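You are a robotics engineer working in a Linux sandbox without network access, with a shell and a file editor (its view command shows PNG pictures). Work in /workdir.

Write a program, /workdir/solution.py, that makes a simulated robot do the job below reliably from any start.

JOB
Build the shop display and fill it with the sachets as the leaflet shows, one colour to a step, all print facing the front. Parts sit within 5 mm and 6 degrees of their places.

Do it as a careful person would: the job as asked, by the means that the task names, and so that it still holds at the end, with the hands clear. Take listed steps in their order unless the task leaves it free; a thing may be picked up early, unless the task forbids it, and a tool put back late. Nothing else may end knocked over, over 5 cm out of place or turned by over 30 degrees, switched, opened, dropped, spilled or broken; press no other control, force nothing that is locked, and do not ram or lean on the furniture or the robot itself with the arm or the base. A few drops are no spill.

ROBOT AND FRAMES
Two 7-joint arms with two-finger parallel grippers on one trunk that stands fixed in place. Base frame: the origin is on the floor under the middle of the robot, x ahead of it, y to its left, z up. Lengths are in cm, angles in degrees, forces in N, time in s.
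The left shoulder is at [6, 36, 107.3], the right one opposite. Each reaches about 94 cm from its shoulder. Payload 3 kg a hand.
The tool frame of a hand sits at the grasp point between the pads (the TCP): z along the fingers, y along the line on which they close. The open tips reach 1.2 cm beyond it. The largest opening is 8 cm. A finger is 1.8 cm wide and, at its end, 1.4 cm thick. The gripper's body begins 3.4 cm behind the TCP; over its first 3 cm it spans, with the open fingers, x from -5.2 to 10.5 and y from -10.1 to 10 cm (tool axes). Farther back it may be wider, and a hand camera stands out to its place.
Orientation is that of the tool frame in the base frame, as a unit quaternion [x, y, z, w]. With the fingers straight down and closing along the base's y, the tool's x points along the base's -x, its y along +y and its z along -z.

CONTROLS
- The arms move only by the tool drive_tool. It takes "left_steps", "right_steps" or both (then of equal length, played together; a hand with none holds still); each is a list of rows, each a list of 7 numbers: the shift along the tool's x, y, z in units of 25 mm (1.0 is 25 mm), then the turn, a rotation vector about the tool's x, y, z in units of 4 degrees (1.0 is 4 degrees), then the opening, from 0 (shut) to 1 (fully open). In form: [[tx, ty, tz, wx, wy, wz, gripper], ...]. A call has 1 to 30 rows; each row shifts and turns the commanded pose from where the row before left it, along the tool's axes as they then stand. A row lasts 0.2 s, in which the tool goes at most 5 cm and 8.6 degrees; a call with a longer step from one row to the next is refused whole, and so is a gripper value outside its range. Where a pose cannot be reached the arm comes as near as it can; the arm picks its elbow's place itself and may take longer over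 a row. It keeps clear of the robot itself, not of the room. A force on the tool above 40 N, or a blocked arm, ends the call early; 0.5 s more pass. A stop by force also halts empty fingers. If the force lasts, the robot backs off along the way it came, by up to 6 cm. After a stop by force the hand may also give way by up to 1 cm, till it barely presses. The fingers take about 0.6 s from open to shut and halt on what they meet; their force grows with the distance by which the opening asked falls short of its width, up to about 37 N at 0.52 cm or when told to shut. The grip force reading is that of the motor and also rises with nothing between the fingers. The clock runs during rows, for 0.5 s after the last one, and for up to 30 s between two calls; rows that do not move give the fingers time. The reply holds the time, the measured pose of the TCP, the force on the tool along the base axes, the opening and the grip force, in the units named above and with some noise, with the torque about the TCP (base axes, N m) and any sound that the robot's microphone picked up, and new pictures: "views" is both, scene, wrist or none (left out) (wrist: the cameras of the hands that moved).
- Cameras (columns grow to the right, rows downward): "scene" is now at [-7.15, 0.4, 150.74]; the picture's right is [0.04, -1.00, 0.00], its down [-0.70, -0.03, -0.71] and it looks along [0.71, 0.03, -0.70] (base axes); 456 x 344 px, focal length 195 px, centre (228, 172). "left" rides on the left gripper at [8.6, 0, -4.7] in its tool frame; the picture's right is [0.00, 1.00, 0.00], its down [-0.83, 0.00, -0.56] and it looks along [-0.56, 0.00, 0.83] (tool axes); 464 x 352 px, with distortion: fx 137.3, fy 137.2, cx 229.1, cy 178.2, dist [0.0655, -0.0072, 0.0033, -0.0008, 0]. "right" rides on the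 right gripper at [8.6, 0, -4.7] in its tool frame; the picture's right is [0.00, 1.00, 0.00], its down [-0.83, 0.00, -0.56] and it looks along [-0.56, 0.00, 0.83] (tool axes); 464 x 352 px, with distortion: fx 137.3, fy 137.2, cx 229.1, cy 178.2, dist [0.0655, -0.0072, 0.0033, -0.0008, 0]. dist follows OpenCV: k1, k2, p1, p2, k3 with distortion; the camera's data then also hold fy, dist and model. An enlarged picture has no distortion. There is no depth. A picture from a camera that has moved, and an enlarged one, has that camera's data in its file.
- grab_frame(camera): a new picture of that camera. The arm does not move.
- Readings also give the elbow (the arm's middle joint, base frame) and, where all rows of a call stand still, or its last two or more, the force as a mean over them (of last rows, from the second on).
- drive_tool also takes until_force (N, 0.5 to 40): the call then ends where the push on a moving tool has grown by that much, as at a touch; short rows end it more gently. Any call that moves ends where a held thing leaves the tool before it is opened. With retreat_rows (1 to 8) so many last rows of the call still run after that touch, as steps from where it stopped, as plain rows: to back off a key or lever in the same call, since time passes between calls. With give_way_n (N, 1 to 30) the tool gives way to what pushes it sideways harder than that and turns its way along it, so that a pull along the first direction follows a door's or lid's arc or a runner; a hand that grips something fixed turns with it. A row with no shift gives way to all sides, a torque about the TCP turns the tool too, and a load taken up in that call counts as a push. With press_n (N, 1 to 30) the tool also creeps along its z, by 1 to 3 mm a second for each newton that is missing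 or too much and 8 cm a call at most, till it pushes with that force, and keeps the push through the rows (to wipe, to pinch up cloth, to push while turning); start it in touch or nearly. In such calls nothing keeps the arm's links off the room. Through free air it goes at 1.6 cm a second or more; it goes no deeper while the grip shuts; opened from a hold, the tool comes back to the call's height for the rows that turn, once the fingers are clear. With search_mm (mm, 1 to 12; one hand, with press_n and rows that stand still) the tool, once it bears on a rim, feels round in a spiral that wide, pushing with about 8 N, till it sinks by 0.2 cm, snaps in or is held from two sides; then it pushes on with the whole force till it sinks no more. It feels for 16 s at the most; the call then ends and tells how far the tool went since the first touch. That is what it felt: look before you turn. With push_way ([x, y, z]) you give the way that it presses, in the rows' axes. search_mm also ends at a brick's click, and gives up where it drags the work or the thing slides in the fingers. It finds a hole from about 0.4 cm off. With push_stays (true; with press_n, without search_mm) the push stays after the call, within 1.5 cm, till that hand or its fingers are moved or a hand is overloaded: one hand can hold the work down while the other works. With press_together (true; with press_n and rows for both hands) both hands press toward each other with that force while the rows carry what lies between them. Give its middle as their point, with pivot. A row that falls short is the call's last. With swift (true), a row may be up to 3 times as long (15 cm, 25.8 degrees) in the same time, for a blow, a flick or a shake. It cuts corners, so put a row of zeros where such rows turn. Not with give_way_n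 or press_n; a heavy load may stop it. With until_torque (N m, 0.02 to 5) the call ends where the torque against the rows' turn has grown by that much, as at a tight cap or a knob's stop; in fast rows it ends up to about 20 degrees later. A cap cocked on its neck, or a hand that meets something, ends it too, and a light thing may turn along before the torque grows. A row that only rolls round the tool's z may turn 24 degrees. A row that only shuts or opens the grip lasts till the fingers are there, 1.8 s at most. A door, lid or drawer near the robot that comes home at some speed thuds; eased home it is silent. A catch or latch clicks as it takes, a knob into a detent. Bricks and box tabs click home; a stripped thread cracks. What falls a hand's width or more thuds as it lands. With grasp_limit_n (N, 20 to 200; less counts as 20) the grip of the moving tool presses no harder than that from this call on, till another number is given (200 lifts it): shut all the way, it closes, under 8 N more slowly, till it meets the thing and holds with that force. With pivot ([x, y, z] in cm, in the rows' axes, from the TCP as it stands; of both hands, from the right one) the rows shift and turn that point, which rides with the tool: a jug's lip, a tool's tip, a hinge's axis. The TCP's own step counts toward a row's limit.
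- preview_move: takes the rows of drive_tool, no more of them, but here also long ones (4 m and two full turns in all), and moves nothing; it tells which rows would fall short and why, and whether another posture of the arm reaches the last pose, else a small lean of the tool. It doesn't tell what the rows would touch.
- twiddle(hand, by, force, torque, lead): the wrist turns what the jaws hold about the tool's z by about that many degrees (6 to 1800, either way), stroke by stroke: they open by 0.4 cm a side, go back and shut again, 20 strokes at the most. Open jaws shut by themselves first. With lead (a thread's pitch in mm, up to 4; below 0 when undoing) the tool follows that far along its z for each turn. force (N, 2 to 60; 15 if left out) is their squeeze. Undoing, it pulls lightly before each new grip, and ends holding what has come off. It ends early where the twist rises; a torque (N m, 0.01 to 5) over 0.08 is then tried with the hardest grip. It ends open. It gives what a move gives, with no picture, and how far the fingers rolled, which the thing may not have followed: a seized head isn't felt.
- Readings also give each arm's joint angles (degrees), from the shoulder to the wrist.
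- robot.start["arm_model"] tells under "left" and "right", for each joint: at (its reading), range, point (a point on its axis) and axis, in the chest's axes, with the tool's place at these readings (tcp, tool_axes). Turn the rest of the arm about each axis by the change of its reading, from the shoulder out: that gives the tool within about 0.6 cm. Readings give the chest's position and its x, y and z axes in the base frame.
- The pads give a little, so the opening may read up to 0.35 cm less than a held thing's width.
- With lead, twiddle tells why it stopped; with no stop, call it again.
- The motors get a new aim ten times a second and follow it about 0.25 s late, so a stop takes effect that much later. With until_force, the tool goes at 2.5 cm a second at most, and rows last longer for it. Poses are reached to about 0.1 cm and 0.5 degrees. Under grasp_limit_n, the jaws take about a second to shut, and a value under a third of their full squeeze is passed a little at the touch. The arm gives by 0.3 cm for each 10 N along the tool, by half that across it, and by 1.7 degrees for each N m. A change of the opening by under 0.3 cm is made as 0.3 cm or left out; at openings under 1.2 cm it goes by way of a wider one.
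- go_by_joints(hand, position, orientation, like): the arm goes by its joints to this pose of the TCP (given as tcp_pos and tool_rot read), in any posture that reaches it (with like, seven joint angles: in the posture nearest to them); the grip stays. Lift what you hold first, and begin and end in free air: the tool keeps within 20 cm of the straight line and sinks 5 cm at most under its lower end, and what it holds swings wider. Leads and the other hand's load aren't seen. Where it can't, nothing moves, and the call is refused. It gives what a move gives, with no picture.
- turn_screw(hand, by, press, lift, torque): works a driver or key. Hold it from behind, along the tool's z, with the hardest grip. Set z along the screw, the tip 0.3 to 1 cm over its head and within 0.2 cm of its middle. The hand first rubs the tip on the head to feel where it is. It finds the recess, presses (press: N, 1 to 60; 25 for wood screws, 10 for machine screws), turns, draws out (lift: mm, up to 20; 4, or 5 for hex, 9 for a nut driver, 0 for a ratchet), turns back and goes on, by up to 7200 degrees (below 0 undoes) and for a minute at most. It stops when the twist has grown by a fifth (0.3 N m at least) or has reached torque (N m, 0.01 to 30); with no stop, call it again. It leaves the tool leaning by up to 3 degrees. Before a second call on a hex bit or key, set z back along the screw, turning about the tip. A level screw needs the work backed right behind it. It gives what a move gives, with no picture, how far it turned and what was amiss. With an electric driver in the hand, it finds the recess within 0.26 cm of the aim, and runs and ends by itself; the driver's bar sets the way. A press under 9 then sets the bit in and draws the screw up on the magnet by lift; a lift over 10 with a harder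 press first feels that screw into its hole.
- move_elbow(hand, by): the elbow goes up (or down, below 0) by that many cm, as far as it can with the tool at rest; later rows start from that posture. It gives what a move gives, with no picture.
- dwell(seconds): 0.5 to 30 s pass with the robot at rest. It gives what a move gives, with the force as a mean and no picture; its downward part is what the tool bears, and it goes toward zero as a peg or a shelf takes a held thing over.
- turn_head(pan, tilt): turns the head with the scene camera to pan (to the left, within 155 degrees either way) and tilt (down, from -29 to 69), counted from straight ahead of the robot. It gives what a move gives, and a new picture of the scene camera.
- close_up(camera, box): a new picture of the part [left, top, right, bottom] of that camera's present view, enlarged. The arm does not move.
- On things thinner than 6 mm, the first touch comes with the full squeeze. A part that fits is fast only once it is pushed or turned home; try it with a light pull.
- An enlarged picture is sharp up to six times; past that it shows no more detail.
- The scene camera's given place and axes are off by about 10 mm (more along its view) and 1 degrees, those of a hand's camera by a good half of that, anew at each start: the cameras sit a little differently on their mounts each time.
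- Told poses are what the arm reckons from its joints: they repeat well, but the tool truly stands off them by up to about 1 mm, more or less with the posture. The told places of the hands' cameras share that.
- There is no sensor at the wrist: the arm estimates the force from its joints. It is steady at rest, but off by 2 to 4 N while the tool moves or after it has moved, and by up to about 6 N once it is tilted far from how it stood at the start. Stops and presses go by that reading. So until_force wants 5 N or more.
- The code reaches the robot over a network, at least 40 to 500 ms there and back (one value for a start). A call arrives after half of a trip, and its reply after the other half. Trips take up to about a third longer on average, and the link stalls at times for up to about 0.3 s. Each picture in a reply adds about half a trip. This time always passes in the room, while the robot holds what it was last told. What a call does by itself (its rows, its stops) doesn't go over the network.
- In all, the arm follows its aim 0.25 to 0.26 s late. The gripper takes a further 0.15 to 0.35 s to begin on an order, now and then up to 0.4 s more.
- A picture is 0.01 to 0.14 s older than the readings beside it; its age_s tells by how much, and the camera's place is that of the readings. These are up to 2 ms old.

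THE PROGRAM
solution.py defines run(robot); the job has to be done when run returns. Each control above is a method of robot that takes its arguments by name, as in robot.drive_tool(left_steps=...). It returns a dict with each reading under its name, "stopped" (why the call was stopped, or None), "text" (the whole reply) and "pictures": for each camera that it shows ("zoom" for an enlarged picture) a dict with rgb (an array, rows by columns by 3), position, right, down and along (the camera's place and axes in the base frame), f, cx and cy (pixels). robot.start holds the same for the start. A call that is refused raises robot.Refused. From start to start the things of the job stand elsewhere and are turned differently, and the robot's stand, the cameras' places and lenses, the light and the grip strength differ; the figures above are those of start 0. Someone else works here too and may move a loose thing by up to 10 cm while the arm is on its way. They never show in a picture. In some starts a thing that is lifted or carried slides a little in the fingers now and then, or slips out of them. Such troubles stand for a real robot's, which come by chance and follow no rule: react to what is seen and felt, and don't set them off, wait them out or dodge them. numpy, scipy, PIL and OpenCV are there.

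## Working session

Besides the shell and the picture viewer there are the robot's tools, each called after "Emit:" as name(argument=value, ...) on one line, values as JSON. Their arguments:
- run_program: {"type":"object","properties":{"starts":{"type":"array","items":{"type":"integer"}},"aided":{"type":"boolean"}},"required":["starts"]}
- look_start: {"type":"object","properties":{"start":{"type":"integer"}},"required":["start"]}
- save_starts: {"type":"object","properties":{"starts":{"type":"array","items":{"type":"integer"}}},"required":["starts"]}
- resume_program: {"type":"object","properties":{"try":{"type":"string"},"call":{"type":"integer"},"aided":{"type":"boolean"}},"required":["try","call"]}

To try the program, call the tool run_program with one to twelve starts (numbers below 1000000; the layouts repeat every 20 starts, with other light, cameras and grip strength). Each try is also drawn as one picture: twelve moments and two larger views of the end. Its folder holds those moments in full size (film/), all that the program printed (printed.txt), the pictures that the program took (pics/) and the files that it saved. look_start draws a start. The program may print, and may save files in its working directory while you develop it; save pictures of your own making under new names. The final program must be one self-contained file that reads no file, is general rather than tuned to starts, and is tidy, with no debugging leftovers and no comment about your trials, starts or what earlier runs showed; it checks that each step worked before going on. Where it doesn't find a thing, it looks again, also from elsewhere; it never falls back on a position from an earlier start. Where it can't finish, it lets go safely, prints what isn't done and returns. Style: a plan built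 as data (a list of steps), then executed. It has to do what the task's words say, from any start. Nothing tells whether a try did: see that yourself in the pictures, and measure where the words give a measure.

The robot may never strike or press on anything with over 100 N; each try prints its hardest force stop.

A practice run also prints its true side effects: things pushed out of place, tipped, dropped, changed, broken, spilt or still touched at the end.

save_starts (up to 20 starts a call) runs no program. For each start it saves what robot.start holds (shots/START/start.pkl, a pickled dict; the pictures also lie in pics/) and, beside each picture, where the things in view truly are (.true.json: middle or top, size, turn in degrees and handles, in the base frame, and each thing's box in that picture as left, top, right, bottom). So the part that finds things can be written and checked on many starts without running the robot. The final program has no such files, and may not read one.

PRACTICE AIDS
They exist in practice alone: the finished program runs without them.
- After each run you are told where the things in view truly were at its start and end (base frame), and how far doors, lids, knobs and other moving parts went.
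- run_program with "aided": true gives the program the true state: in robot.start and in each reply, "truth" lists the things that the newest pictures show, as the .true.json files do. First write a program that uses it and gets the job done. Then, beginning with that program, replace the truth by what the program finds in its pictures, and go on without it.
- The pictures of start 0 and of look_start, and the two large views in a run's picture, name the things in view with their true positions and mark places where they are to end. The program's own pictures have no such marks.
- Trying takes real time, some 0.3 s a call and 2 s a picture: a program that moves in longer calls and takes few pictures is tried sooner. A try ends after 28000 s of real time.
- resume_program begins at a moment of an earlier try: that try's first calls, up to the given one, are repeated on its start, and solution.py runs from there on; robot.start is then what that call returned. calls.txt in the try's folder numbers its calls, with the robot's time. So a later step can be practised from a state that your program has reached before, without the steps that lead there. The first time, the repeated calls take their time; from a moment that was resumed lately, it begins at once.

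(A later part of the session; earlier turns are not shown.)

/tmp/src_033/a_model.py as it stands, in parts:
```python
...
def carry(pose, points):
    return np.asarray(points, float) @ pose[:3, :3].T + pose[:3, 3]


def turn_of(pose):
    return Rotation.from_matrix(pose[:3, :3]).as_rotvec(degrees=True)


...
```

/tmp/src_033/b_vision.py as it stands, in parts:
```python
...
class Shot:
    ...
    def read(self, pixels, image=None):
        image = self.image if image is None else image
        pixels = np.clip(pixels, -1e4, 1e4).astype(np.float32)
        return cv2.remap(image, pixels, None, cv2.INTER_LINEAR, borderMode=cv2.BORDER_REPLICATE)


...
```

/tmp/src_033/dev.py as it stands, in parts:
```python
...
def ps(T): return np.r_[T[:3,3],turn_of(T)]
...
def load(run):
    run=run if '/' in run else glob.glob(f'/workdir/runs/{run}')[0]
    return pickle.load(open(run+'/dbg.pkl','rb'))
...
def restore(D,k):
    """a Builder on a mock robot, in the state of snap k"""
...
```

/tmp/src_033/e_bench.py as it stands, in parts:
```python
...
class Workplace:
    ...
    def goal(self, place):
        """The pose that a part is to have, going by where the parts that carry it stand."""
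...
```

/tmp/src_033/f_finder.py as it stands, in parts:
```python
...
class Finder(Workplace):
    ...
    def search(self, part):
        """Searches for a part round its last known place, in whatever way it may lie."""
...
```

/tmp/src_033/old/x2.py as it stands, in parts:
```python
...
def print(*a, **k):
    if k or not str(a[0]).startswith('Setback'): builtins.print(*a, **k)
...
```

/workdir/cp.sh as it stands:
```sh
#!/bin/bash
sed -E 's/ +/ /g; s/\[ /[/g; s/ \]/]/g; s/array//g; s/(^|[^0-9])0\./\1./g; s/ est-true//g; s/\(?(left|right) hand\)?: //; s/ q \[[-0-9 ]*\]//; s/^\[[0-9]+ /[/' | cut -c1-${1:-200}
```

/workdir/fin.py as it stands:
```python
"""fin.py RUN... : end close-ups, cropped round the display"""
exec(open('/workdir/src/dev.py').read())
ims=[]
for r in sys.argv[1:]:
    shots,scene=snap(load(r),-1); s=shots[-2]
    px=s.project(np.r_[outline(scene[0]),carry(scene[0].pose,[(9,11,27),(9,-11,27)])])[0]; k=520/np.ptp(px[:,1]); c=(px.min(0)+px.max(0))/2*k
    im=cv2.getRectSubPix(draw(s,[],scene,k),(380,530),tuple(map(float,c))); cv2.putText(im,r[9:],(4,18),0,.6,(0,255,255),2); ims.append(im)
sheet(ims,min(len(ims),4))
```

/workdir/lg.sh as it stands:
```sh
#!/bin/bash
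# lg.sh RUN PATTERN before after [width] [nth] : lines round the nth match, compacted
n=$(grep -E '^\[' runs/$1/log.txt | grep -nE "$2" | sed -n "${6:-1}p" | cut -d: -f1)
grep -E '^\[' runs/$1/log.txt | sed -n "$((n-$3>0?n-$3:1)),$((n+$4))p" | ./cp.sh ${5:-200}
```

```bash
cd /workdir && grep -hE "\] drawn" runs/0[123]*/log.txt | awk '{print $(NF), $3}' | sort | uniq -c | sort -k2 -n | tail -12; grep -E "TROUBLE|\] tops|\] check" runs/033_start206/log.txt | ./cp.sh 260; cat runs/033_start206/printed.txt; python3 fin.py 033_start206 | tail -30
```

```text
      7 0.0 s84]
      7 0.0 s91]
      8 0.0 s111]
      8 0.0 s57]
      8 0.0 s61]
      8 0.0 s95]
      9 0.0 s46]
      9 0.0 s68]
     10 0.0 s23]
     23 0.0 s22]
     33 0.0 s18]
      1 0.03 s50]
[c277 s51] TROUBLE the rail does not go into its slot
[c367 s68] tops [.05 -.06] ['<sachet [.02 -.03 -.07] yaw -89.0 tilt 0>', '<sachet [.02 .08 -.06] yaw -89.0 tilt 0>']
[c381 s69] tops [-.39 -.42] ['<sachet [.03 -.05 .03] yaw -89.0 tilt 2>', '<sachet [-.08 .05 -.05] yaw -89.0 tilt 2>']
[c427 s79] tops [-.02 -.84] ['<sachet [.04 -.04 -.06] yaw -88.0 tilt 0>', '<sachet [-.04 .01 .05] yaw -89.0 tilt 6>']
[c441 s80] tops [-.39 -.53] ['<sachet [.05 -.02 -.02] yaw -89.0 tilt 2>', '<sachet [-.09 .03 .07] yaw -89.0 tilt 3>']
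[c487 s90] tops [-.15 .08] ['<sachet [.01 -.05 -.06] yaw -89.0 tilt 1>', '<sachet [.07 -.04 -.07] yaw -89.0 tilt 0>']
[c501 s91] tops [-.38 -.41] ['<sachet [.02 -.05 .07] yaw -89.0 tilt 3>', '<sachet [.01 .03 -.06] yaw -89.0 tilt 3>']
[c547 s101] tops [-.17 -.4] ['<sachet [.1 -.02 -.07] yaw -89.0 tilt 1>', '<sachet [.02 .08 -.05] yaw -89.0 tilt 3>']
[c561 s102] tops [-.38 -.42] ['<sachet [.03 -.02 .06] yaw -89.0 tilt 3>', '<sachet [.02 .11 -.05] yaw -89.0 tilt 3>']
[c607 s112] tops [-.04 1.] ['<sachet [3.11 -.22 1.65] yaw -89.0 tilt 3>', '<sachet [3.61 -.04 1.56] yaw -89.0 tilt 3>']
[c621 s113] tops [-.46 -.58] ['<sachet [3.02 -.26 1.64] yaw -89.0 tilt 3>', '<sachet [2.84 -.04 1.57] yaw -89.0 tilt 3>']
[c740 s133] TROUBLE the left hand finds no way
[c753 s135] tops [.33 .41] ['<sachet [.04 -.02 -.01] yaw -89.0 tilt 1>', '<sachet [-.05 .03 -.02] yaw -89.0 tilt 2>']
[c757 s137] tops [.59 .63] ['<sachet [.07 -.02 .14] yaw -89.0 tilt 4>', '<sachet [.03 .03 .09] yaw -89.0 tilt 4>']
[c761 s139] tops [-.89 -.95] ['<sachet [.1 . .05] yaw -89.0 tilt 6>', '<sachet [-.07 .03 .08] yaw -89.0 tilt 6>']
[c770 s140] tops [.34 .35] ['<sachet [.15 . .11] yaw -89.0 tilt 2>', '<sachet [-.01 .04 .11] yaw -89.0 tilt 2>']
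[c774 s142] tops [.81 .78] ['<sachet [.02 -.04 .1] yaw -89.0 tilt 4>', '<sachet [.09 -.02 .06] yaw -89.0 tilt 4>']
[c778 s144] tops [.95 .96] ['<sachet [3.36 -.1 1.64] yaw -89.0 tilt 4>', '<sachet [3.16 .07 1.66] yaw -89.0 tilt 4>']
[c786 s145] check [('s', 27), ('s', 35), ('r', 64), ('r', 5), ('r', 5), ('r', 10), ('r', 2), ('s', 73), ('s', 72), ('s', 65), ('s', 65), ('s', 66), ('s', 64), ('s', 58), ('s', 63), ('s', 54), ('s', 60), ('h', 57), ('t', 32), ('t', 44)]
Setback: the rail does not go into its slot.
Setback: the left hand finds no way.
The parts sit within 5.3 mm and 6.0 degrees of their places.
The display is built and filled.
```

```bash
cd /workdir && ./lg.sh 033_start206 TROUBLE 62 30 170 1 | grep -v "preview {'every"
```

```text
[c230 s43] mv l [57.22 10.45 81.66] err [-.13 -.08 .28] .7 F [-1.8 1.5 .5] w 3.29
[c231 s43] mv l [57.22 10.45 84.66] err [-.05 .05 -.05] .7 F [1.1 1.1 -1.] w 3.29
[c232 s43] mv l [57.22 10.45 88.66] err [-.08 .02 -.] .7 F [1.2 .7 -1.1] w 3.29
[c234 s43] follow base [.94] [-.12 .05 . . . -.01] <base [.13 -.03 .] yaw -89.0 tilt 0>
[c234 s43] let go [-.02 -.05 .02 . -.49 -.01] [88, 83] [.88, .9] <rail [.09 .03 .02] yaw -89.0 tilt 0> <base [.11 .05 .] yaw -89.0 tilt 0>
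[c234 s44] placed ('rail', 3) .88 87.49 [.01 -.21 .02 . -.49 -.16] <rail [.09 .03 .02] yaw -89.0 tilt 0>
[c234 s44] seated? [87.49 -2.9 -31.43] 0
[c234 s44] STEP 13 set in rail 5
[c235 s45] grip rail left .37 (0, 0, 1.35, .8, .86) [. . 2.7 127.28 127.28 .] .0 3.8
[c235 s45] watch 52 38
[c237 s45] mv l [79.5 51.05 79.8] err [-.01 .02 -.13] .4 F [.3 .3 .9] w 3.78
[c238 s45] look rail True .93 38.85 <rail [.05 -.04 .] yaw -7.0 tilt 0>
[c239 s46] mv l [79.55 51.06 79.8] err [-.06 . -.05] .5 F [.6 -.6 -.2] w 3.78
[c240 s46] mv l [79.55 51.06 75.3] err [-.02 -.03 -.09] .6 F [-.2 1. .5] w 3.78
[c241 s46] mv l [79.55 51.06 75.3] err [-.03 -.04 -.11] .6 F [-.5 1.1 .5] w 2.2
[c242 s46] mv l [79.55 51.06 77.8] err [.01 .01 -.06] .6 F [2. 1. -2.] w 2.2
[c244 s46] mv l [60.19 10.7 86.69] err [.03 -.03 .03] .6 F [1. 1.5 .3] w 2.2
[c244 s46] watch 52 38
[c246 s46] follow base [.94] [-.1 -.03 . . . -.16] <base [.11 .05 .] yaw -89.0 tilt 0>
[c246 s46] inhand [-. -.03 .04 .03 -. .] [59, 56] [.8, .99] <rail [.07 -.11 .06] yaw -89.0 tilt 1> <base [.14 -.02 .] yaw -89.0 tilt 0>
[c247 s47] mv l [60.23 10.81 86.] err [-.01 .01 .07] .3 F [. .4 -.1] w 2.2
[c248 s47] mv l [60.23 10.66 84.6] err [-.1 -.11 .57] .2 F [-.5 1.1 .3] w 2.2 STOP row 14 touch
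[c248 s47] entry rail 0 False 1.62 [. . -.05] [-.5 1.1 .3]
[c249 s47] mv l [60.13 10.55 86.65] err [.08 -.09 -.03] .7 F [1.5 . -1.] w 2.2
[c250 s47] mv l [60.23 10.66 86.65] err [.06 -.09 -.08] .6 F [.4 .1 -.4] w 2.2
[c252 s47] follow base [.93] [-.14 .02 . . . -.08] <base [.14 -.02 .] yaw -89.0 tilt 0>
[c252 s47] inhand [-. -.03 -. -.1 -. -.] [64, 59] [.84, 1.0] <rail [.05 -.09 .03] yaw -89.0 tilt 1> <base [.13 -. .] yaw -89.0 tilt 0>
[c253 s48] mv l [60.21 10.77 86.01] err [.04 .02 -.04] .6 F [1.6 1.8 .7] w 2.2
[c254 s48] mv l [60.18 10.62 84.68] err [-.02 -.17 .5] .3 F [-1.1 1.6 2.5] w 2.2 STOP row 17 touch
[c254 s48] entry rail .12 False 1.62 [-.04 -. .03] [-1.1 1.6 2.5]
[c255 s48] mv l [60.16 10.45 86.66] err [.09 -.06 -.06] .3 F [.3 2.5 -2.6] w 2.2
[c256 s48] mv l [60.22 10.62 86.66] err [.12 -.01 -.11] .4 F [.8 1. -.7] w 2.2
[c258 s48] follow base [.93] [-.13 .01 . . . -.04] <base [.13 -. .] yaw -89.0 tilt 0>
[c258 s48] inhand [-. .02 . .03 . .] [63, 60] [.84, .99] <rail [.09 -.04 -.] yaw -89.0 tilt 0> <base [.12 -.01 .] yaw -89.0 tilt 0>
[c259 s49] mv l [60.2 10.72 86.01] err [.05 .02 -.06] .6 F [1.1 -.3 -.5] w 2.2
[c260 s49] mv l [60.17 10.58 84.69] err [-.03 -.05 .04] .4 F [-1.9 -.1 3.4] w 2.2
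[c260 s49] entry rail .2 True 1.18 [-.04 . .04] [-1.9 -.1 3.4]
[c261 s49] mv l [60.17 10.58 83.39] err [-.03 -.09 .99] .5 F [-3.6 .2 3.6] w 2.2 STOP row 6 touch
[c261 s49] seat [-.05 -.1 .83 -.39 -.32 -.18] [-3.6 .2 3.6]
[c262 s49] mv l [60.14 10.49 86.65] err [.06 .07 -.05] .0 F [1.5 . -2.9] w 2.2
[c263 s49] mv l [60.21 10.58 86.65] err [.08 .05 -.03] .3 F [1.6 -.4 -2.6] w 2.2
[c265 s49] follow base [.95] [-.1 .1 . . . -.07] <base [.12 -.01 .] yaw -89.0 tilt 0>
[c265 s49] inhand [. .2 -.02 4.95 -. .] [69, 66] [.95, .93] <rail [.02 -.04 -.04] yaw -89.0 tilt 5> <base [.1 .02 .] yaw -89.0 tilt 0>
[c266 s50] mv l [60.18 11.07 86.03] err [.08 .09 -.05] .3 F [2.4 1.2 -.6] w 2.2
[c267 s50] mv l [60.13 10.87 84.71] err [.04 -.01 .05] .4 F [-1.9 .1 3.7] w 2.2
[c267 s50] entry rail .3 True 1.19 [-.05 -.06 .03] [-1.9 .1 3.7]
[c268 s50] mv l [60.13 10.87 83.41] err [.04 .01 1.02] .4 F [-.9 -.4 3.5] w 2.2 STOP row 5 touch
[c268 s50] seat [-.03 -.04 .86 .11 .29 -.22] [-.9 -.4 3.5]
[c269 s50] mv l [60.17 10.88 86.67] err [.08 .01 .01] .2 F [.9 .2 -2.4] w 2.2
[c270 s50] mv l [60.18 10.93 86.67] err [.07 .06 -.05] .3 F [.7 . -.5] w 2.2
[c272 s50] follow base [.94] [-.09 .02 . . . -.1] <base [.1 .02 .] yaw -89.0 tilt 0>
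[c272 s50] inhand [. .15 .03 4.66 -. -.] [55, 52] [.84, .93] <rail [.09 -.07 -.03] yaw -89.0 tilt 5> <base [.11 -.04 .] yaw -89.0 tilt 0>
[c273 s51] mv l [60.19 11.15 85.99] err [.06 .04 -.03] .4 F [.1 -.6 .5] w 2.2
[c274 s51] mv l [60.13 10.97 84.66] err [-. -.02 .03] .3 F [-1. -.5 2.5] w 2.2
[c274 s51] entry rail .4 True 1.15 [-.06 -.03 .02] [-1. -.5 2.5]
[c275 s51] mv l [60.13 10.97 83.36] err [-.04 -.05 .89] .5 F [-2.7 1.2 2.5] w 2.2 STOP row 5 touch
[c275 s51] seat [-.1 -.06 .71 .38 .04 .25] [-2.7 1.2 2.5]
[c276 s51] mv l [60.09 10.92 86.64] err [.12 .15 .06] .5 F [1.7 .3 .4] w 2.2
[c277 s51] mv l [60.19 11. 86.64] err [.1 .14 .01] .3 F [.6 .2 1.9] w 2.2
[c277 s51] TROUBLE the rail does not go into its slot
[c279 s52] mv r [52. -62. 104.] err [.12 .05 -.06] .4 F [-1.9 -1.4 -.8] w 7.94
[c281 s52] mv l [53. 31.56 95.85] err [.1 .15 -.12] .6 F [.7 -1.2 1.] w 2.2
[c283 s52] mv r [45.44 11.07 110.39] err [-.08 .02 .1] .5 F [-1.2 -.6 -.5] w 7.94
[c285 s52] inspect rail [54.18 25.18 25.18 54.18] .83 [. .01 2.55 124.2 124.2 -6.5] <rail [-. -.03 -.02] yaw -30.0 tilt 5>
[c287 s53] mv l [53. 31.56 95.85] err [.14 .1 -.13] .4 F [.5 1. .4] w 2.2
[c289 s53] inspect rail [75.2 47.19 47.19 75.2] .92 [. .12 2.5 124.35 124.35 -6.19] <rail [. -.1 .01] yaw 170.0 tilt 6>
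[c291 s54] mv r [52. -62. 104.] err [.08 -.02 -.03] .4 F [-1.4 -.5 .5] w 7.94
[c293 s54] mv l [60.19 10.98 86.6] err [.01 .01 .11] .8 F [1.2 -1.7 1.3] w 2.2
[c293 s54] watch 52 38
[c295 s54] mv r [39.56 -7.65 98.57] err [-.04 -.02 .01] .3 F [-1.6 -.3 .] w 7.94
[c297 s54] follow base [.94] [-.17 .04 . . . -.03] <base [.11 -.04 .] yaw -89.0 tilt 0>
[c297 s54] inhand [. -.02 -.02 -.21 -. -.] [63, 59] [.83, .99] <rail [.06 -.13 -.01] yaw -89.0 tilt 1> <base [.14 -.04 .] yaw -89.0 tilt 0>
[c298 s55] mv l [60.2 11.05 85.97] err [-.04 .01 .1] .5 F [.7 -.8 -.4] w 2.2
[c299 s55] mv l [60.22 10.91 84.55] err [-.09 -.06 .17] .2 F [-2.7 .4 3.6] w 2.2
[c299 s55] entry rail 0 True 1.2 [.02 .01 -.07] [-2.7 .4 3.6]
[c300 s55] mv l [60.22 10.91 83.25] err [-.07 -.06 1.16] .3 F [.9 -.1 2.] w 2.2 STOP row 5 touch
[c300 s55] seat [-.05 -.06 .89 -.1 -.2 -.22] [.9 -.1 2.]
[c301 s55] mv l [60.15 10.85 86.62] err [.04 .06 -.09] .5 F [.8 . .] w 2.2
[c302 s55] mv l [60.2 10.91 86.62] err [.08 .1 -.12] .7 F [.3 -1.3 .9] w 2.2
[c304 s55] follow base [.95] [-.15 .06 . . . -.02] <base [.14 -.04 .] yaw -89.0 tilt 0>
[c304 s55] inhand [-. .18 -.03 4.65 -. .] [54, 48] [.77, .9] <rail [.04 -.16 -.04] yaw -89.0 tilt 4> <base [.11 -.06 .] yaw -89.0 tilt 0>
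[c305 s56] mv l [60.16 11.04 86.] err [.05 .07 -.03] .2 F [2. -1.1 .3] w 2.2
[c306 s56] mv l [60.12 10.84 84.67] err [-.02 -.08 .04] .1 F [-.2 -.1 4.8] w 2.2
```

```bash
cd /workdir && ./lg.sh 033_start206 TROUBLE -30 75 170 1 | grep -v "preview {'every"; cat src/d_grips.py | sed -n 60,103p
```

```text
    return rim


def pinches_of(part):
    """All the ways to pinch a part that keep the rest of the hand off it, the steadiest first."""
    pinches, body = [], Thing(part.kind, np.eye(4), part.colour)
    for point, inward, axis, width in rim_of(part):
        extent = abs((part.high - part.low) @ inward)
        if extent > 2:
            reaches = [(depth, slant, shift()) for depth in (2.0, 1.35, 0.9) for slant in range(-60, 61, 20)]
        else:  # round the edges of a plate, where no corner of a finger may stand out beyond its far face
            reaches = [(extent - 0.1, slant, shift(slant / 40, 0, -abs(slant) / 65)) for slant in (-20, 0, 20)]
        for (depth, slant, offset), sign in itertools.product(reaches, (1, -1)):
            frame = frame_at(point + depth / 2 * inward, sign * axis, inward) @ offset @ turn(y=slant)
            lever = np.linalg.norm(np.cross(frame[:3, 3] - part.middle, frame[:3, 2]))
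            pinch = Pinch(frame, depth, width, lever / 10 + abs(slant) / 80 + (2 - depth) ** 2 / 2)
            if clearance(hand_at(pinch.tool, width + 0.6), body) > 0.2:
                pinches.append(pinch)
    return sorted(pinches, key=lambda pinch: pinch.cost)


def hands_apart(first, first_width, second, second_width, margin=0.8):
    """Whether two hands can hold a part at once, and each of them come and go."""
    return all(clearance(hand_at(first @ shift(z=-a), min(first_width + 2, OPEN)),
                         hand_at(second @ shift(z=-b), min(second_width + 2, OPEN))) > margin
               for a, b in ((0, 0), (4, 0), (0, 4)))


def by_corner(kind, along, down, raised, first=0.0, second=0.0):
    """A part's pose from where its first lower corner is, how much higher the second, and how far each is across."""
    half = {"side": 9.0, "rail": 9.4, "sachet": 4.1, "header": 9.4, "tag": 3.5}[kind]
    frame = turn(z=90) if kind == "side" else np.eye(4)
    per_cm = np.degrees(1 / (2 * half))
    return (frame @ shift(first, along - half, -down) @ turn(z=(first - second) * per_cm)
            @ turn(x=raised * per_cm) @ shift(0, half) @ inverse(frame))


def way_into_slot(kind, wiggle):
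    """Poses of a part, from its goal, that lead into the slot: one corner, then the other, each feeling to and fro."""
    feel, back = [wiggle, -wiggle] if wiggle else [], -0.1 - wiggle / 2
    way = ([(0.25, -0.3, 0.7), (0.25, 0.15, 0.7)] + [(0.25, 0.2, 0.7, each) for each in feel]
           + [(0.25, 0.4, 0.7), (back, 0.4, 0.7), (back, 0.45, 0.3)] + [(back, 0.45, 0.2, 0, each) for each in feel]
           + [(-0.1, 0.45, 0), (0, 0.7, 0)])
    return [shift(z=mouth) @ by_corner(kind, *each) for mouth in MOUTHS[kind] for each in way]./lg.sh: line 4: n--30>0?n--30:1: arithmetic syntax error in expression (error token is "30>0?n--30:1")
```

```bash
cd /workdir && ./lg.sh 033_start206 TROUBLE 14 8 250 2; cat fin.py | head -30; cat tru.py; cat endfit.py
```

```text
[c730 s132] placed ('tag', -1) .92 25.82 [.01 -.05 -.01 .01 .58 .09] 
[c730 s132] seated? [25.82 -4.98 -9.08] 18.0
[c730 s132] STEP 34 straighten the green sachets
[c730 s133] watch 52 38
[c731 s133] preview {'left hand would fall short': 'row 1, 2, 4, 5 (row 1: joint 5, 6 at its end (1 is at the shoulder); short by 3.7 cm and .0 degrees; another posture of the arm reaches the last pose)'}
[c732 s133] preview {'left hand would fall short': 'row 1, 2, 3, 4, 5, 6, 7 (row 1: joint 5, 6 at its end (1 is at the shoulder); short by 3.7 cm and .0 degrees; another posture of the arm reaches the last pose)'}
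[c733 s133] preview {'left hand would fall short': 'row 1, 2, 3, 4, 5, 6, 7 (row 1: joint 5, 6 at its end (1 is at the shoulder); short by 3.7 cm and .0 degrees; another posture of the arm reaches the last pose)'}
[c734 s133] preview {'left hand would fall short': 'row 1, 2, 3, 4, 5, 6, 7 (row 1: joint 5, 6 at its end (1 is at the shoulder); short by 3.7 cm and .0 degrees; another posture of the arm reaches the last pose)'}
[c735 s133] preview {'every row is in reach': ''}
[c736 s133] mv r [52. -62. 104.] err [.06 -.01 -.02] .3 F [-2.2 -1.6 -.6] w 1.77
[c737 s133] preview {'left hand would fall short': 'row 1, 2, 4, 5 (row 1: joint 5, 6 at its end (1 is at the shoulder); short by 3.7 cm and .0 degrees; another posture of the arm reaches the last pose)'}
[c738 s133] preview {'left hand would fall short': 'row 1, 2, 3, 4, 5, 6, 7 (row 1: joint 5, 6 at its end (1 is at the shoulder); short by 3.7 cm and .0 degrees; another posture of the arm reaches the last pose)'}
[c739 s133] preview {'left hand would fall short': 'row 1, 2, 3, 4, 5, 6, 7 (row 1: joint 5, 6 at its end (1 is at the shoulder); short by 3.7 cm and .0 degrees; another posture of the arm reaches the last pose)'}
[c740 s133] preview {'left hand would fall short': 'row 1, 2, 3, 4, 5, 6, 7 (row 1: joint 5, 6 at its end (1 is at the shoulder); short by 3.7 cm and .0 degrees; another posture of the arm reaches the last pose)'}
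[c740 s133] TROUBLE the left hand finds no way
[c741 s134] preview {'left hand would fall short': 'row 2, 3, 4, 5, 6 (row 2: joint 5, 6 at its end (1 is at the shoulder); short by 9.3 cm and .0 degrees; another posture of the arm reaches the last pose)'}
[c742 s134] preview {'left hand would fall short': 'row 2, 3, 4, 5, 6, 7, 8 (row 2: joint 5, 6 at its end (1 is at the shoulder); short by 9.3 cm and .0 degrees; another posture of the arm reaches the last pose)'}
[c743 s134] preview {'left hand would fall short': 'row 2, 3, 4, 5, 6, 7, 8 (row 2: joint 5, 6 at its end (1 is at the shoulder); short by 9.3 cm and .0 degrees; another posture of the arm reaches the last pose)'}
[c744 s134] preview {'left hand would fall short': 'row 2, 3, 4, 5, 6, 7, 8, 9 (row 2: joint 5, 6 at its end (1 is at the shoulder); short by 9.3 cm and .0 degrees; another posture of the arm reaches the last pose)'}
[c745 s134] mv l [38.87 5.36 112.] err [2.73 .04 -16.84] .5 F [2.7 .4 1.6] w 7.97 EXTRA {'left hand out of reach, approached as far as the arm can': 'row 5 (row 5: joint 5, 6 at its end (1 is at the shoulder); short by 2.1 cm and .0 degrees)'}
[c746 s134] unwound left [-19.1 -1.3 -10.3 125. -.5 56.3 -29.2]
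[c746 s134] watch 52 38
[c747 s134] preview {'every row is in reach': ''}
"""fin.py RUN... : end close-ups, cropped round the display"""
exec(open('/workdir/src/dev.py').read())
ims=[]
for r in sys.argv[1:]:
    shots,scene=snap(load(r),-1); s=shots[-2]
    px=s.project(np.r_[outline(scene[0]),carry(scene[0].pose,[(9,11,27),(9,-11,27)])])[0]; k=520/np.ptp(px[:,1]); c=(px.min(0)+px.max(0))/2*k
    im=cv2.getRectSubPix(draw(s,[],scene,k),(380,530),tuple(map(float,c))); cv2.putText(im,r[9:],(4,18),0,.6,(0,255,255),2); ims.append(im)
sheet(ims,min(len(ims),4))
import numpy as np,sys
np.set_printoptions(precision=1,suppress=True,linewidth=200)
def off(name,yaw,t):
    P=np.array(t.split(),float).reshape(-1,2); b=P[0]; P=P[1:]
    N=[(1.5,9.8),(1.5,-9.8)]+[(-5.87+3*k,0) for k in (4,3,2,1,0)]
    best=None
    for a in np.radians(yaw+90+np.linspace(-.5,.5,11)):
        L=(P-b)@np.array([[np.cos(a),-np.sin(a)],[np.sin(a),np.cos(a)]])
        n=np.array(N+[(-5.87+3*(i//2),4.7*np.sign(L[7+i,1])) for i in range(len(L)-7)]); e=10*(L-n); c=(e[:2]**2).sum()
        if best is None or c<best[0]: best=c,e
    e=best[1]; d=np.linalg.norm(e,axis=1); print(name,'sides %.1f rails %.1f sachets %.1f'%(d[:2].max(),d[2:7].max(),d[7:].max()),'x',e[7:,0],'y',e[7:,1])
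"""offline fit of the finished display to a run's last pictures"""
exec(open('/workdir/src/dev.py').read())
import json
def nominal(place):
    kind,*w=place
    if kind=='side': return shift(SIDE_X,w[0]*SIDE_Y,FLOOR)
    if kind=='tag': return shift(TAG_X,w[0]*TAG_Y,FLOOR)
    if kind=='header': return shift(HEADER_X,0,FLOOR+HEADER_Z)
    x,z=STEPS[w[0]]
    return shift(x,0,FLOOR+z) if kind=='rail' else shift(x,w[1]*POCKET_Y,2*FLOOR+z)
PL=[(('side',s),None) for s in (1,-1)]+[(('rail',k),None) for k in range(5)]+[(('sachet',k,s),c) for k,c in enumerate(STEP_COLOURS) for s in (1,-1)]+[(('header',),None),(('tag',1),'black'),(('tag',-1),'white')]
def last(run,n):
    fs=sorted(glob.glob(f'/workdir/runs/{run}/pics/*_zoom.json'),key=lambda f:int(f.split('/')[-1].split('_')[0]))[-n:]
    return [Shot(dict(json.load(open(f)),rgb=cv2.imread(f[:-4]+'png')[...,::-1].copy()),'c',{'c':np.eye(4)},[]) for f in fs]
def endfit(run,x,y,yaw,n=4):
    shots=last(run,n); base=Thing('base',shift(x,y,TABLE)@turn(z=yaw+90)); parts=[Thing(p[0],base.pose@nominal(p)@(leaning(-2.5) if p[0]=='sachet' else np.eye(4)),c) for p,c in PL]; sc=[base]+parts
    for s in shots:
        keep=[t.pose for t in sc]; seek([s],Play(sc,(.6,.6,.6,.5,.5,.5)),sc,2.5); s.slack=keep[0]@inverse(base.pose)
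        for t,p in zip(sc,keep): t.pose=p
        fit([s],sc[:16],[ShotPlay([s],[.7]*3+[1]*3)],sc,(.6,.3,.15,.08))
    fit(shots,sc,[ShotPlay([s],[.3]*3+[.5]*3) for s in shots]+[Play([p],1.5*np.array(SEATED[p.kind])) for p in parts],sc,(.5,.3,.15,.08,.05))
    return shots,sc
def report(sc):
    for (p,c),t in zip(PL,sc[1:]):
        if p[0] in('sachet','header','tag'):
            T=inverse(sc[0].pose@nominal(p))@t.pose; e=10*(carry(T,t.middle)-t.middle); print(f"{(c or 'head')[:3]} {e[0]:.1f},{e[1]:.1f}/{turn_of(T)[1]:.1f}",end=' | ')
    print()
if __name__=='__main__':
    ims=[]
    for a in sys.argv[1:]:
        r,*v=a.split(','); shots,sc=endfit(r,*map(float,v)); print(r); report(sc); ims+=[draw(s,sc[16:19],sc,1) for s in shots]
    sheet(ims[:8],4)
```

```bash
cd /workdir && ls runs/033_start206; cat src/z_debug.py; cat > chk.py <<'E'
exec(open('/workdir/src/dev.py').read())
for r in sys.argv[1:]:
    D=load(r); j=restore(D,-1); print(r,D['snaps'][-1].keys())
    for place,part in j.built.items():
        T=inverse(j.goal(place))@part.pose; e=10*(carry(T,part.middle)-part.middle)
        print(place,e,turn_of(T))
E
OMP_NUM_THREADS=1 python3 chk.py 033_start206
```

```text
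calls.txt
dbg.pkl
film
film.png
log.txt
pics
printed.txt
solution.py


import sys as _sys, pickle as _pk, time as _tm, traceback as _tb
np.set_printoptions(precision=2, suppress=True, linewidth=250, legacy='1.25')
_D = dict(log=None, t=0, shots=[], new=[], snaps=[], truth={}, job=None, n=0)
def ps(T): return np.r_[T[:3, 3], turn_of(T)]
def dlog(*a):
    if _D['log'] is None: _D['log'] = open('log.txt', 'w')
    print(f"[{_D['t']:.0f} c{_D['n']} s{len(_D['snaps'])}]", *[round(x, 2) if isinstance(x, float) else x for x in a], file=_D['log'], flush=True)
def dmove(arm, aim, reply, options):
    extra = {k: v for k, v in reply.items() if not k.startswith(('left_', 'right_', 'chest', 'head', 'stopped')) and 'joints allow' not in k and k not in ('t', 'text', 'pictures', 'truth', 'stopped')}
    dlog('  mv', arm.name[0], aim[:3, 3], 'err', arm.pose[:3, 3] - aim[:3, 3], round(gap(aim, arm.pose)[1], 1), 'F', arm.force, 'w', arm.width, 'q', arm.joints.astype(int), *(['STOP', reply['stopped'].split(';')[0][11:150].replace('the force on the tool changed by as much as was asked', 'touch')] if reply['stopped'] else []), *(['EXTRA', extra] if extra else []))
def djob(job): _D['job'] = job
def dshot(shot, reply):
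    shot.number = len(_D['shots']); _D['new'].append(shot)
    _D['shots'].append(dict(camera=shot.camera, pic={k: v for k, v in reply['pictures']['zoom'].items() if k != 'rgb'}, robot=[(p.pose, p.boxes) for p in shot.robot_parts],
                            jpg=cv2.imencode('.jpg', shot.rgb, [cv2.IMWRITE_JPEG_QUALITY, 96, cv2.IMWRITE_JPEG_SAMPLING_FACTOR, cv2.IMWRITE_JPEG_SAMPLING_FACTOR_444])[1]))
    if 'truth' in reply:
        if _D.get('tt') != _D['t']: _D['truth'] = {}
        _D['tt'] = _D['t']
        _D['truth'].update({tuple(t['centre']): t for t in reply['truth']})
def dtruth(part):
    l = [t for t in _D['truth'].values() if part.kind in t['name']]
    if not l or part.pose is None: return ''
    t = min(l, key=lambda t: np.linalg.norm(part.centre - t['centre']))
    return f"<{part.kind} est-true {part.centre - t['centre']} yaw {t['yaw']} tilt {t['tilt']}>"
def dsnap(tag, **more):
    j = _D['job']; ix = {t: i for i, t in enumerate(j.scene)}
    _D['snaps'].append(dict(more, step=_D.get('step'), lost={ix[p]: T for p, T in j.lost.items()}, extra=dict(rack_home=j.rack_home, shaken=j.shaken), unread=[ix[p] for p in j.unread], keep=[(k.pose, k.boxes) for k in j.keep_out], aims={a.name: a.aim for a in j.arms}, lens=dict(j.cameras.lenses['scene'], rgb=None), tag=tag, t=_D['t'], call=_D['n'], shots=[(s.number, s.slack) for s in _D['new']], mounts=dict(j.cameras.mounts), truth=list(_D['truth'].values()),
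        things=[(t.kind, t.colour, None if t.pose is None else t.pose.copy()) for t in j.scene], seats={ix[p]: (ix[c], T) for p, (c, T) in j.seats.items()}, built={k: ix[p] for k, p in j.built.items()},
        arms={a.name: (a.pose, a.width, ix.get(a.held), a.in_hand, a.opening) for a in (j.left, j.right)}))
    _D['new'] = []
def dskip(number):
    if _D.get('resume') and number == 0:
        j = _D['job']; s = _D['resume']; sc = j.scene
        for t, (kind, colour, pose) in zip(sc, s['things']): t.dress(colour); t.pose = pose
        j.seats = {sc[p]: (sc[c], T) for p, (c, T) in s['seats'].items()}; j.built = {k: sc[p] for k, p in s['built'].items()}
        j.lost = {sc[p]: T for p, T in s['lost'].items()}
        j.keep_out = [Thing('obstacle', p, boxes=[(b, 'white') for b in bs]) for p, bs in s['keep']]
        j.cameras.mounts.update(s['mounts']); j.cameras.lenses['scene'] = dict(s['lens'], rgb=j.cameras.lenses['scene']['rgb'])
        for k, v in s.get('extra', {}).items(): setattr(j, k, v)
        for a in j.arms:
            _, _, h, a.in_hand, a.opening = s['arms'][a.name]; a.held = None if h is None else sc[h]; a.aim = s['aims'][a.name]
            a.read(j.robot.drive_tool(**{a.name + '_steps': a.rows([a.aim])}))
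    if _D.get('resume') and number < _D['resume']['step']: return True
    if number > _D.get('last', 99): return True
    _D['step'] = number; dlog('STEP', number, PLAN[number][0]); dsnap('step')
class _Robot:
    def __init__(s, r): s._r = r; s.start = _D.get('start') or r.start; s.Refused = r.Refused
    def __getattr__(s, n):
        def f(**k):
            _D['n'] += 1
            r = getattr(s._r, n)(**k)
            _D['t'] = r.get('t', _D['t']); return r
        return f
_run = run
def run(robot):
    t0 = _tm.time()
    try: _run(_Robot(robot))
    except BaseException:
        dlog('CRASH', ' < '.join(f'{f.name}:{f.lineno}' for f in _tb.extract_tb(_sys.exc_info()[2])[::-1]), repr(_sys.exc_info()[1])); print(_tb.format_exc()[-90:])
    finally:
        dlog('END real', _tm.time() - t0, 'cpu', _tm.process_time())
        try:
            j = _D['job']; j.cameras.shoot('scene', np.r_[outline(j.base), carry(j.base.pose, [(9, 0, 28)])], 2); j.overview(); dsnap('end')
        except BaseException: pass
        _pk.dump(dict(shots=_D['shots'], snaps=_D['snaps'], start=_D.get('start') or robot.start), open('dbg.pkl', 'wb'))
033_start206 dict_keys(['step', 'lost', 'extra', 'unread', 'keep', 'aims', 'lens', 'tag', 't', 'call', 'shots', 'mounts', 'truth', 'things', 'seats', 'built', 'arms'])
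('side', 1) [-0.59  0.09 -0.06] [-0.12 -0.01  0.03]
('side', -1) [-0.72 -1.36 -0.12] [ 1.19 -0.01  0.04]
('rail', 0) [ 0.06  0.54 -0.32] [ 0.02 -0.84 -0.01]
('rail', 1) [ 0.61  0.26 -0.04] [ 0.01 -0.06 -0.01]
('rail', 2) [ 0.57  1.37 -0.04] [-0.   -0.11 -0.  ]
('rail', 3) [ 0.57  1.5  -0.04] [ 0.01 -0.12 -0.01]
('rail', 4) [ 0.61  1.72 -0.01] [ 0.   -0.07 -0.  ]
('sachet', 0, 1) [ 2.6   0.28 -0.05] [-0.02  2.21 -0.06]
('sachet', 0, -1) [ 2.14 -0.29  0.01] [ 0.02  1.38 -0.02]
('sachet', 1, 1) [ 4.08  1.15 -0.07] [-0.01  4.8  -0.04]
('sachet', 1, -1) [ 3.89  0.22 -0.09] [-0.    4.6  -0.04]
('sachet', 2, 1) [2.25 0.55 0.03] [-0.02  2.64 -0.02]
('sachet', 2, -1) [ 2.13 -0.92  0.01] [-0.    2.14 -0.02]
('sachet', 3, 1) [3.69 0.81 0.06] [-0.03  4.22 -0.02]
('sachet', 3, -1) [ 4.13  0.61 -0.18] [-0.03  4.84  0.  ]
('sachet', 4, 1) [ 5.14  0.73 -0.15] [-0.03  5.98 -0.01]
('sachet', 4, -1) [ 5.1  -0.55 -0.23] [ 0.    5.7  -0.01]
('header',) [ 0.96  0.92 -0.13] [ 0.01  0.2  -0.01]
('tag', 1) [ 0.01 -0.24  0.  ] [ 0.    0.08 -0.01]
('tag', -1) [ 0.28 -1.09 -0.03] [ 0.01  0.55 -0.04]
```

```bash
cd /workdir && grep -E '^\[c(30[6-9]|31[0-9]|32[0-9]) ' runs/033_start206/log.txt | grep -v "preview {'every" | ./cp.sh 170; grep -E '^\[c(76[1-9]|770) ' runs/033_start206/log.txt | grep -v "preview {'every" | ./cp.sh 170
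```

```text
(no output)
```

```bash
cd /workdir && cat > chk.py <<'E'
exec(open('/workdir/src/dev.py').read())
for r in sys.argv[1:]:
    D=load(r); j=restore(D,-1); out=[]
    tr=[t for s in D['snaps'][-3:] for t in s['truth'] if 'sachet' in t['name']]
    for place,part in j.built.items():
        if place[0]!='sachet': continue
        T=inverse(j.goal(place))@part.pose; e=10*(carry(T,part.middle)-part.middle)
        t=min(tr[::-1],key=lambda t:round(np.linalg.norm(part.centre-t['centre']))) if tr else None
        out.append(f"{e[0]:.1f}/{turn_of(T)[1]:.1f}"+(f"({t['tilt']})" if t and np.linalg.norm(part.centre-t['centre'])<1 else ''))
    print(r[9:],' '.join(out))
E
OMP_NUM_THREADS=1 python3 chk.py 033_start2{00,05,06,10,13,17,18} 028_start1{02,08,11} 032_start107; for r in 033_start2{00,05,06,10,13,17,18}; do grep "\] tops" runs/$r/log.txt | sed -E 's/.*tops (\[[^]]*\]).*/\1/' | ./cp.sh | tr '\n' ' '; echo; done
```

```text
200 2.9/3.4(3) 3.1/3.4(3) 2.8/3.4(2) 2.9/3.2(2) 2.6/3.1(2) 2.9/2.8(2) 2.8/3.3(2) 3.0/3.1(2) 3.3/3.9 3.5/3.5
205 1.9/2.5(2) 2.1/2.7(2) 2.5/2.8(2) 2.6/3.1(2) 2.5/3.0(2) 2.9/3.5(2) 2.9/3.5(2) 3.0/3.6(2) 2.8/3.5 3.1/3.5
206 2.6/2.2(2) 2.1/1.4(1) 4.1/4.8(4) 3.9/4.6(4) 2.2/2.6(2) 2.1/2.1(2) 3.7/4.2(4) 4.1/4.8(4) 5.1/6.0 5.1/5.7
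210 1.8/1.5(1) 1.7/1.4(1) 2.1/2.4(2) 2.7/3.2(3) 2.1/2.5(2) 2.0/2.4(2) 1.8/2.1(1) 1.9/2.3(2) 2.0/2.3 2.0/2.2
213 1.8/2.3(1) 1.9/2.3(1) 2.5/2.9(2) 2.5/2.9(2) 2.5/2.9(2) 2.2/2.4(1) 2.4/2.9(2) 2.4/2.8(2) 2.6/3.0 2.6/2.8
217 1.8/2.0(1) 2.3/2.6(2) 2.4/2.8(2) 2.7/3.1(2) 2.7/3.2(3) 2.9/3.3(2) 2.6/3.0(2) 2.9/3.2(2) 2.9/3.5 3.0/3.2
218 2.5/2.5(2) 2.4/2.4(2) 3.1/3.3(2) 3.1/3.4(2) 2.9/3.5(2) 2.9/3.3(2) 2.4/2.4(1) 2.5/2.3(1) 3.0/3.5 2.4/2.2
102 2.0/1.1(1) 2.1/0.8(1) 2.3/2.1(2) 2.3/1.9(2) 2.2/2.7(2) 2.1/1.9(2) 2.3/2.4(2) 2.5/2.1(2) 2.3/2.7 2.4/2.0
108 1.9/1.5(1) 1.8/1.3(1) 2.4/2.6(2) 2.4/2.2(2) 2.1/2.7(2) 2.0/2.0(2) 1.4/1.6(1) 2.0/1.6(1) 2.6/3.2 2.6/2.3
111 2.0/1.8(1) 2.1/1.9(1) 2.8/3.0(2) 2.9/3.1(2) 2.2/2.4(2) 2.5/2.6(2) 2.8/3.2(2) 2.9/3.1(2) 2.5/2.9 2.5/2.3
107 1.9/2.2(1) 2.0/2.3(1) 2.5/2.6(2) 2.7/3.0(2) 2.5/3.0(2) 2.6/2.8(2) 2.5/2.8(1) 2.8/3.1(2) 2.8/3.3 2.6/2.4
[.57 .18] [-.41 -.63] [-.53 -.66] [.11 .54] [-.52 -.55] [.11 .87] [-.55 -.46] [.11 -.43] [-.6 -.54] [.05 -.83] [-.5 -.56] [-.88 -.89] [.51 .54] [-.73 -.67] [.3 .36] [-.86 -.72] [.32 .32] [-.79 -.64] [.32 .41] [-.52 -.66] [.44 .37] 
[.38 -.69] [-.6 -.59] [.31 -.82] [-.62 -.59] [-.61 -.58] [.13 .16] [-.5 -.5] [.36 .93] [-.48 -.38] [.24 .95] [-.41 -.41] [-.9 -.87] [.39 .42] [-.74 -.7] [.29 .34] [-.7 -.71] [.41 .37] [-.62 -.51] [.45 .47] [-.47 -.54] [.4 .35] 
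[.05 -.06] [-.39 -.42] [-.02 -.84] [-.39 -.53] [-.15 .08] [-.38 -.41] [-.17 -.4] [-.38 -.42] [-.04 1.] [-.46 -.58] [.33 .41] [.59 .63] [-.89 -.95] [.34 .35] [.81 .78] [.95 .96] 
[-.06 .83] [-.35 -.38] [.05 -.82] [-.4 -.45] [.06 .05] [-.37 -.32] [.26 1.13] [-.54 -.48] [.1 -.55] [-.42 -.51] [-.7 -.7] [.3 -.68] [.34 .39] [-.59 -.57] [.43 .36] [-.57 -.53] [.35 .37] [-.78 -.71] [.36 .37] [-.54 -.7] [.33 .2] 
[-.49 -.87] [-.48 -.52] [.16 -.6] [-.45 -.56] [.39 .85] [-.49 -.44] [.14 -.77] [-.47 -.5] [.34 -.78] [-.54 -.48] [-.68 -.7] [.37 .37] [-.71 -.79] [.36 .37] [-.71 -.64] [.29 .32] [-.62 -.68] [.36 .4] [-.66 -.66] [.38 .3] 
[.39 -.71] [-.51 -.51] [.36 .89] [-.42 -.49] [.35 -.79] [-.47 -.45] [.1 .16] [-.58 -.57] [.13 .52] [-.4 -.43] [-.87 -.88] [.43 .37] [-.71 -.63] [.38 .39] [-.74 -.55] [.44 .55] [-.7 -.7] [.48 .46] [-.47 -.62] [.47 .42] 
[-.07 .63] [-.48 -.5] [-.3 -.32] [-.33 .04] [-.54 -.55] [.36 -.28] [-.51 -.46] [.23 .69] [-.52 -.57] [-.67 -.67] [.35 .37] [-.74 -.62] [.33 .35] [-.67 -.73] [.43 .52] [-.52 -.5] [.4 .39] [-.58 -.7] [.38 .37] 
```

```bash
cd /workdir && grep -E ' c(30[6-9]|31[0-9]) ' runs/033_start206/log.txt | grep -v "preview {'every" | ./cp.sh 170
```

```text
[c306 s56] mv l [60.12 10.84 84.67] err [-.02 -.08 .04] .1 F [-.2 -.1 4.8] w 2.2
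[c306 s56] entry rail .12 True 1.16 [-.04 -.05 .02] [-.2 -.1 4.8]
[c307 s56] mv l [60.12 10.84 83.37] err [-.01 -.13 .96] .3 F [.9 1. 1.6] w 2.2 STOP row 6 touch
[c307 s56] seat [-.04 -.18 .78 -.16 -.3 .03] [.9 1. 1.6]
[c308 s56] mv l [60.11 10.71 86.65] err [.02 .15 -.05] .2 F [1. 1.3 -1.6] w 2.2
[c309 s56] mv l [60.16 10.89 86.65] err [.09 .17 -.07] .2 F [.6 1.4 -.3] w 2.2
[c311 s56] follow base [.95] [-.12 .1 . . . -.04] <base [.11 -.06 .] yaw -89.0 tilt 0>
[c311 s56] inhand [. .17 .02 4.6 -. .] [46, 44] [.81, .98] <rail [.09 -.15 -.06] yaw -89.0 tilt 5> <base [.11 -.06 .] yaw -89.0 tilt 0>
[c312 s57] mv l [60.15 11.13 85.97] err [.05 .05 .02] .3 F [1.1 -.3 .4] w 2.2
[c313 s57] mv l [60.13 10.95 84.61] err [-.04 .11 .04] .3 F [.6 -.2 1.5] w 2.2
[c313 s57] entry rail .2 True 1.13 [-.02 -.04 -.01] [.6 -.2 1.5]
[c314 s57] mv l [60.13 10.95 83.31] err [-.02 .06 .27] .4 F [-1. 1.5 7.] w 2.2
[c314 s57] seat [-.06 .03 .06 .04 .39 .01] [-1. 1.5 7.]
[c315 s57] mv l [60.13 10.95 83.31] err [-.04 .06 .29] .4 F [1.2 1.4 1.2] w 3.29
[c316 s57] mv l [60.13 10.95 86.31] err [-. .17 .01] .4 F [.6 1.3 -1.3] w 3.29
[c317 s57] mv l [60.13 10.95 90.31] err [-.01 .13 .02] .4 F [1.1 . -.7] w 3.29
[c319 s57] follow base [.94] [-.11 .09 . . . -.01] <base [.11 -.06 .] yaw -89.0 tilt 0>
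[c319 s57] let go [-.01 .13 .02 .03 -.42 -.08] [81, 78] [.9, .93] <rail [.04 -.09 .02] yaw -89.0 tilt 0> <base [.09 -.02 .] yaw -89.0 tilt 0>
[c319 s58] placed ('rail', 4) .9 82.04 [-.01 .01 .02 .02 -.42 -.15] <rail [.04 -.09 .02] yaw -89.0 tilt 0>
[c319 s58] seated? [82.04 1.14 -24.96] 0
[c319 s58] STEP 14 set in the left green sachet
[c319 s59] sachet grip .45 2.0 1.9 2.0 .0
[c319 s59] watch 52 38
```

```bash
cd /workdir && cat > att.py <<'E'
import re,glob,collections,sys
for f in sorted(glob.glob(f'runs/{sys.argv[1]}/log.txt')):
    out=[];n=0
    for l in open(f):
        if '] entry' in l: n+=1
        m=re.search(r"\] placed \('(\w+)'",l)
        if m: out.append(f"{m[1][:2]}{n}" if n>1 else '.'); n=0
    print(f[5:-8],' '.join(out))
E
python3 att.py '033*'; python3 att.py '028*'; cat > /tmp/a.py <<'E'
exec(open('/workdir/src/dev.py').read())
D=load('033_start206')
for k in list(range(46,58))+list(range(112,136)):
    s=D['snaps'][k]; j=restore(D,k)
    if k<60: print(k,s['tag'],s['call'],[round(carry(inverse(j.base.pose)@j.built['side',q].pose,(5,0,10.2))[1],2) for q in (1,-1)],[ps(inverse(j.base.pose)@j.built['side',q].pose)[0].round(2) for q in (1,-1)])
    else: print(k,s['tag'],s['step'],s['call'],np.array([turn_of(inverse(j.base.pose)@p.pose)[1] for pl,p in j.built.items() if pl[0]=='sachet']).round(0),ps(j.base.pose)[[0,1,5]])
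E
OMP_NUM_THREADS=1 python3 /tmp/a.py
```

```text
033_start200 . . . . . . . . . . . . . . . . . . . .
033_start205 . . . . . . . . . . . . . . . . . . . .
033_start206 . . . . ra2 ra3 ra8 . . . . . . . . . . . ta2 .
033_start210 . . . . . . . . . . . . . . . . . . . .
033_start213 . . . . . . ra2 . . . . . . . . sa2 sa2 . . .
033_start214 . . . . . . . . . . . .
033_start217 . . . . . . . . . . . . . . . . . he2 . .
033_start218 . . . . . . . . . . . . . . . . . . . .
028_start102 . . . . . . . . . . . . . . . . . . . .
028_start107 . . . . . . . . sa2 . sa2 . . . .
028_start108 . . . . . . . . . . . . . . . . . . . .
028_start111 . . . . . . . . . . . . . . . . . . . .
46 display 246 [np.float64(9.99), np.float64(-10.2)] [np.float64(1.7), np.float64(1.61)]
47 display 252 [np.float64(9.86), np.float64(-10.23)] [np.float64(1.71), np.float64(1.6)]
48 display 258 [np.float64(9.83), np.float64(-10.25)] [np.float64(1.72), np.float64(1.6)]
49 display 265 [np.float64(10.09), np.float64(-9.9)] [np.float64(1.73), np.float64(1.6)]
50 display 272 [np.float64(10.17), np.float64(-9.84)] [np.float64(1.71), np.float64(1.6)]
51 trouble 277 [np.float64(10.17), np.float64(-9.84)] [np.float64(1.71), np.float64(1.6)]
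52 inspect 285 [np.float64(10.17), np.float64(-9.84)] [np.float64(1.71), np.float64(1.6)]
53 inspect 289 [np.float64(10.17), np.float64(-9.84)] [np.float64(1.71), np.float64(1.6)]
54 display 297 [np.float64(10.08), np.float64(-9.9)] [np.float64(1.71), np.float64(1.58)]
55 display 304 [np.float64(10.05), np.float64(-9.93)] [np.float64(1.7), np.float64(1.57)]
56 display 311 [np.float64(10.09), np.float64(-9.83)] [np.float64(1.69), np.float64(1.57)]
57 display 319 [np.float64(10.23), np.float64(-9.82)] [np.float64(1.69), np.float64(1.6)]
112 display 28 621 [-2. -3. -4. -3. -3. -3. -3. -3. -4. -5.] [53.7  10.67  1.43]
113 step 29 621 [-2. -3. -4. -3. -3. -3. -3. -3. -4. -5.] [53.69 10.68  1.41]
114 locate 29 626 [-2. -3. -4. -3. -3. -3. -3. -3. -4. -5.] [53.69 10.68  1.41]
115 locate 29 637 [-2. -3. -4. -3. -3. -3. -3. -3. -4. -5.] [53.69 10.68  1.41]
116 step 30 637 [-2. -3. -4. -3. -3. -3. -3. -3. -4. -5.] [53.69 10.68  1.41]
117 look 30 642 [-2. -3. -4. -3. -3. -3. -3. -3. -4. -5.] [53.69 10.68  1.41]
118 display 30 650 [-2. -3. -3. -3. -3. -3. -3. -3. -4. -5.] [53.66 10.61  1.42]
119 display 30 659 [-3. -3. -4. -3. -4. -4. -3. -3. -4. -5.] [53.66 10.62  1.46]
120 step 31 659 [-3. -3. -4. -3. -4. -4. -3. -3. -4. -5.] [53.66 10.62  1.46]
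121 locate 31 664 [-3. -3. -4. -3. -4. -4. -3. -3. -4. -5.] [53.66 10.62  1.46]
122 locate 31 675 [-3. -3. -4. -3. -4. -4. -3. -3. -4. -5.] [53.66 10.62  1.46]
123 step 32 675 [-3. -3. -4. -3. -4. -4. -3. -3. -4. -5.] [53.66 10.62  1.46]
124 look 32 681 [-3. -3. -4. -3. -4. -4. -3. -3. -4. -5.] [53.66 10.62  1.46]
125 display 32 689 [-3. -3. -4. -3. -4. -4. -3. -4. -4. -5.] [53.77 10.54  1.11]
126 display 32 695 [-3. -3. -5. -3. -4. -4. -3. -4. -4. -5.] [53.78 10.54  1.09]
127 display 32 703 [-3. -3. -4. -4. -4. -4. -3. -4. -4. -5.] [53.77 10.56  1.09]
128 step 33 703 [-3. -3. -4. -4. -4. -4. -3. -4. -4. -5.] [53.77 10.56  1.09]
129 look 33 713 [-3. -3. -4. -4. -4. -4. -3. -4. -4. -5.] [53.77 10.56  1.09]
130 display 33 722 [-3. -4. -4. -4. -4. -4. -3. -4. -4. -5.] [53.82 10.6   1.28]
131 display 33 730 [-3. -3. -4. -4. -4. -4. -3. -4. -4. -6.] [53.83 10.55  1.21]
132 step 34 730 [-3. -3. -4. -4. -4. -4. -3. -4. -4. -6.] [53.83 10.55  1.21]
133 trouble 34 740 [-3. -3. -4. -4. -4. -4. -3. -4. -4. -6.] [53.83 10.55  1.21]
134 display 34 753 [-4. -0. -6.  3. -5. -6.  4. -4. -4. -6.] [53.8  10.72  1.47]
135 step 35 753 [ 1. -0. -6.  3. -5. -6.  4. -4. -4. -6.] [53.8  10.71  1.44]
```

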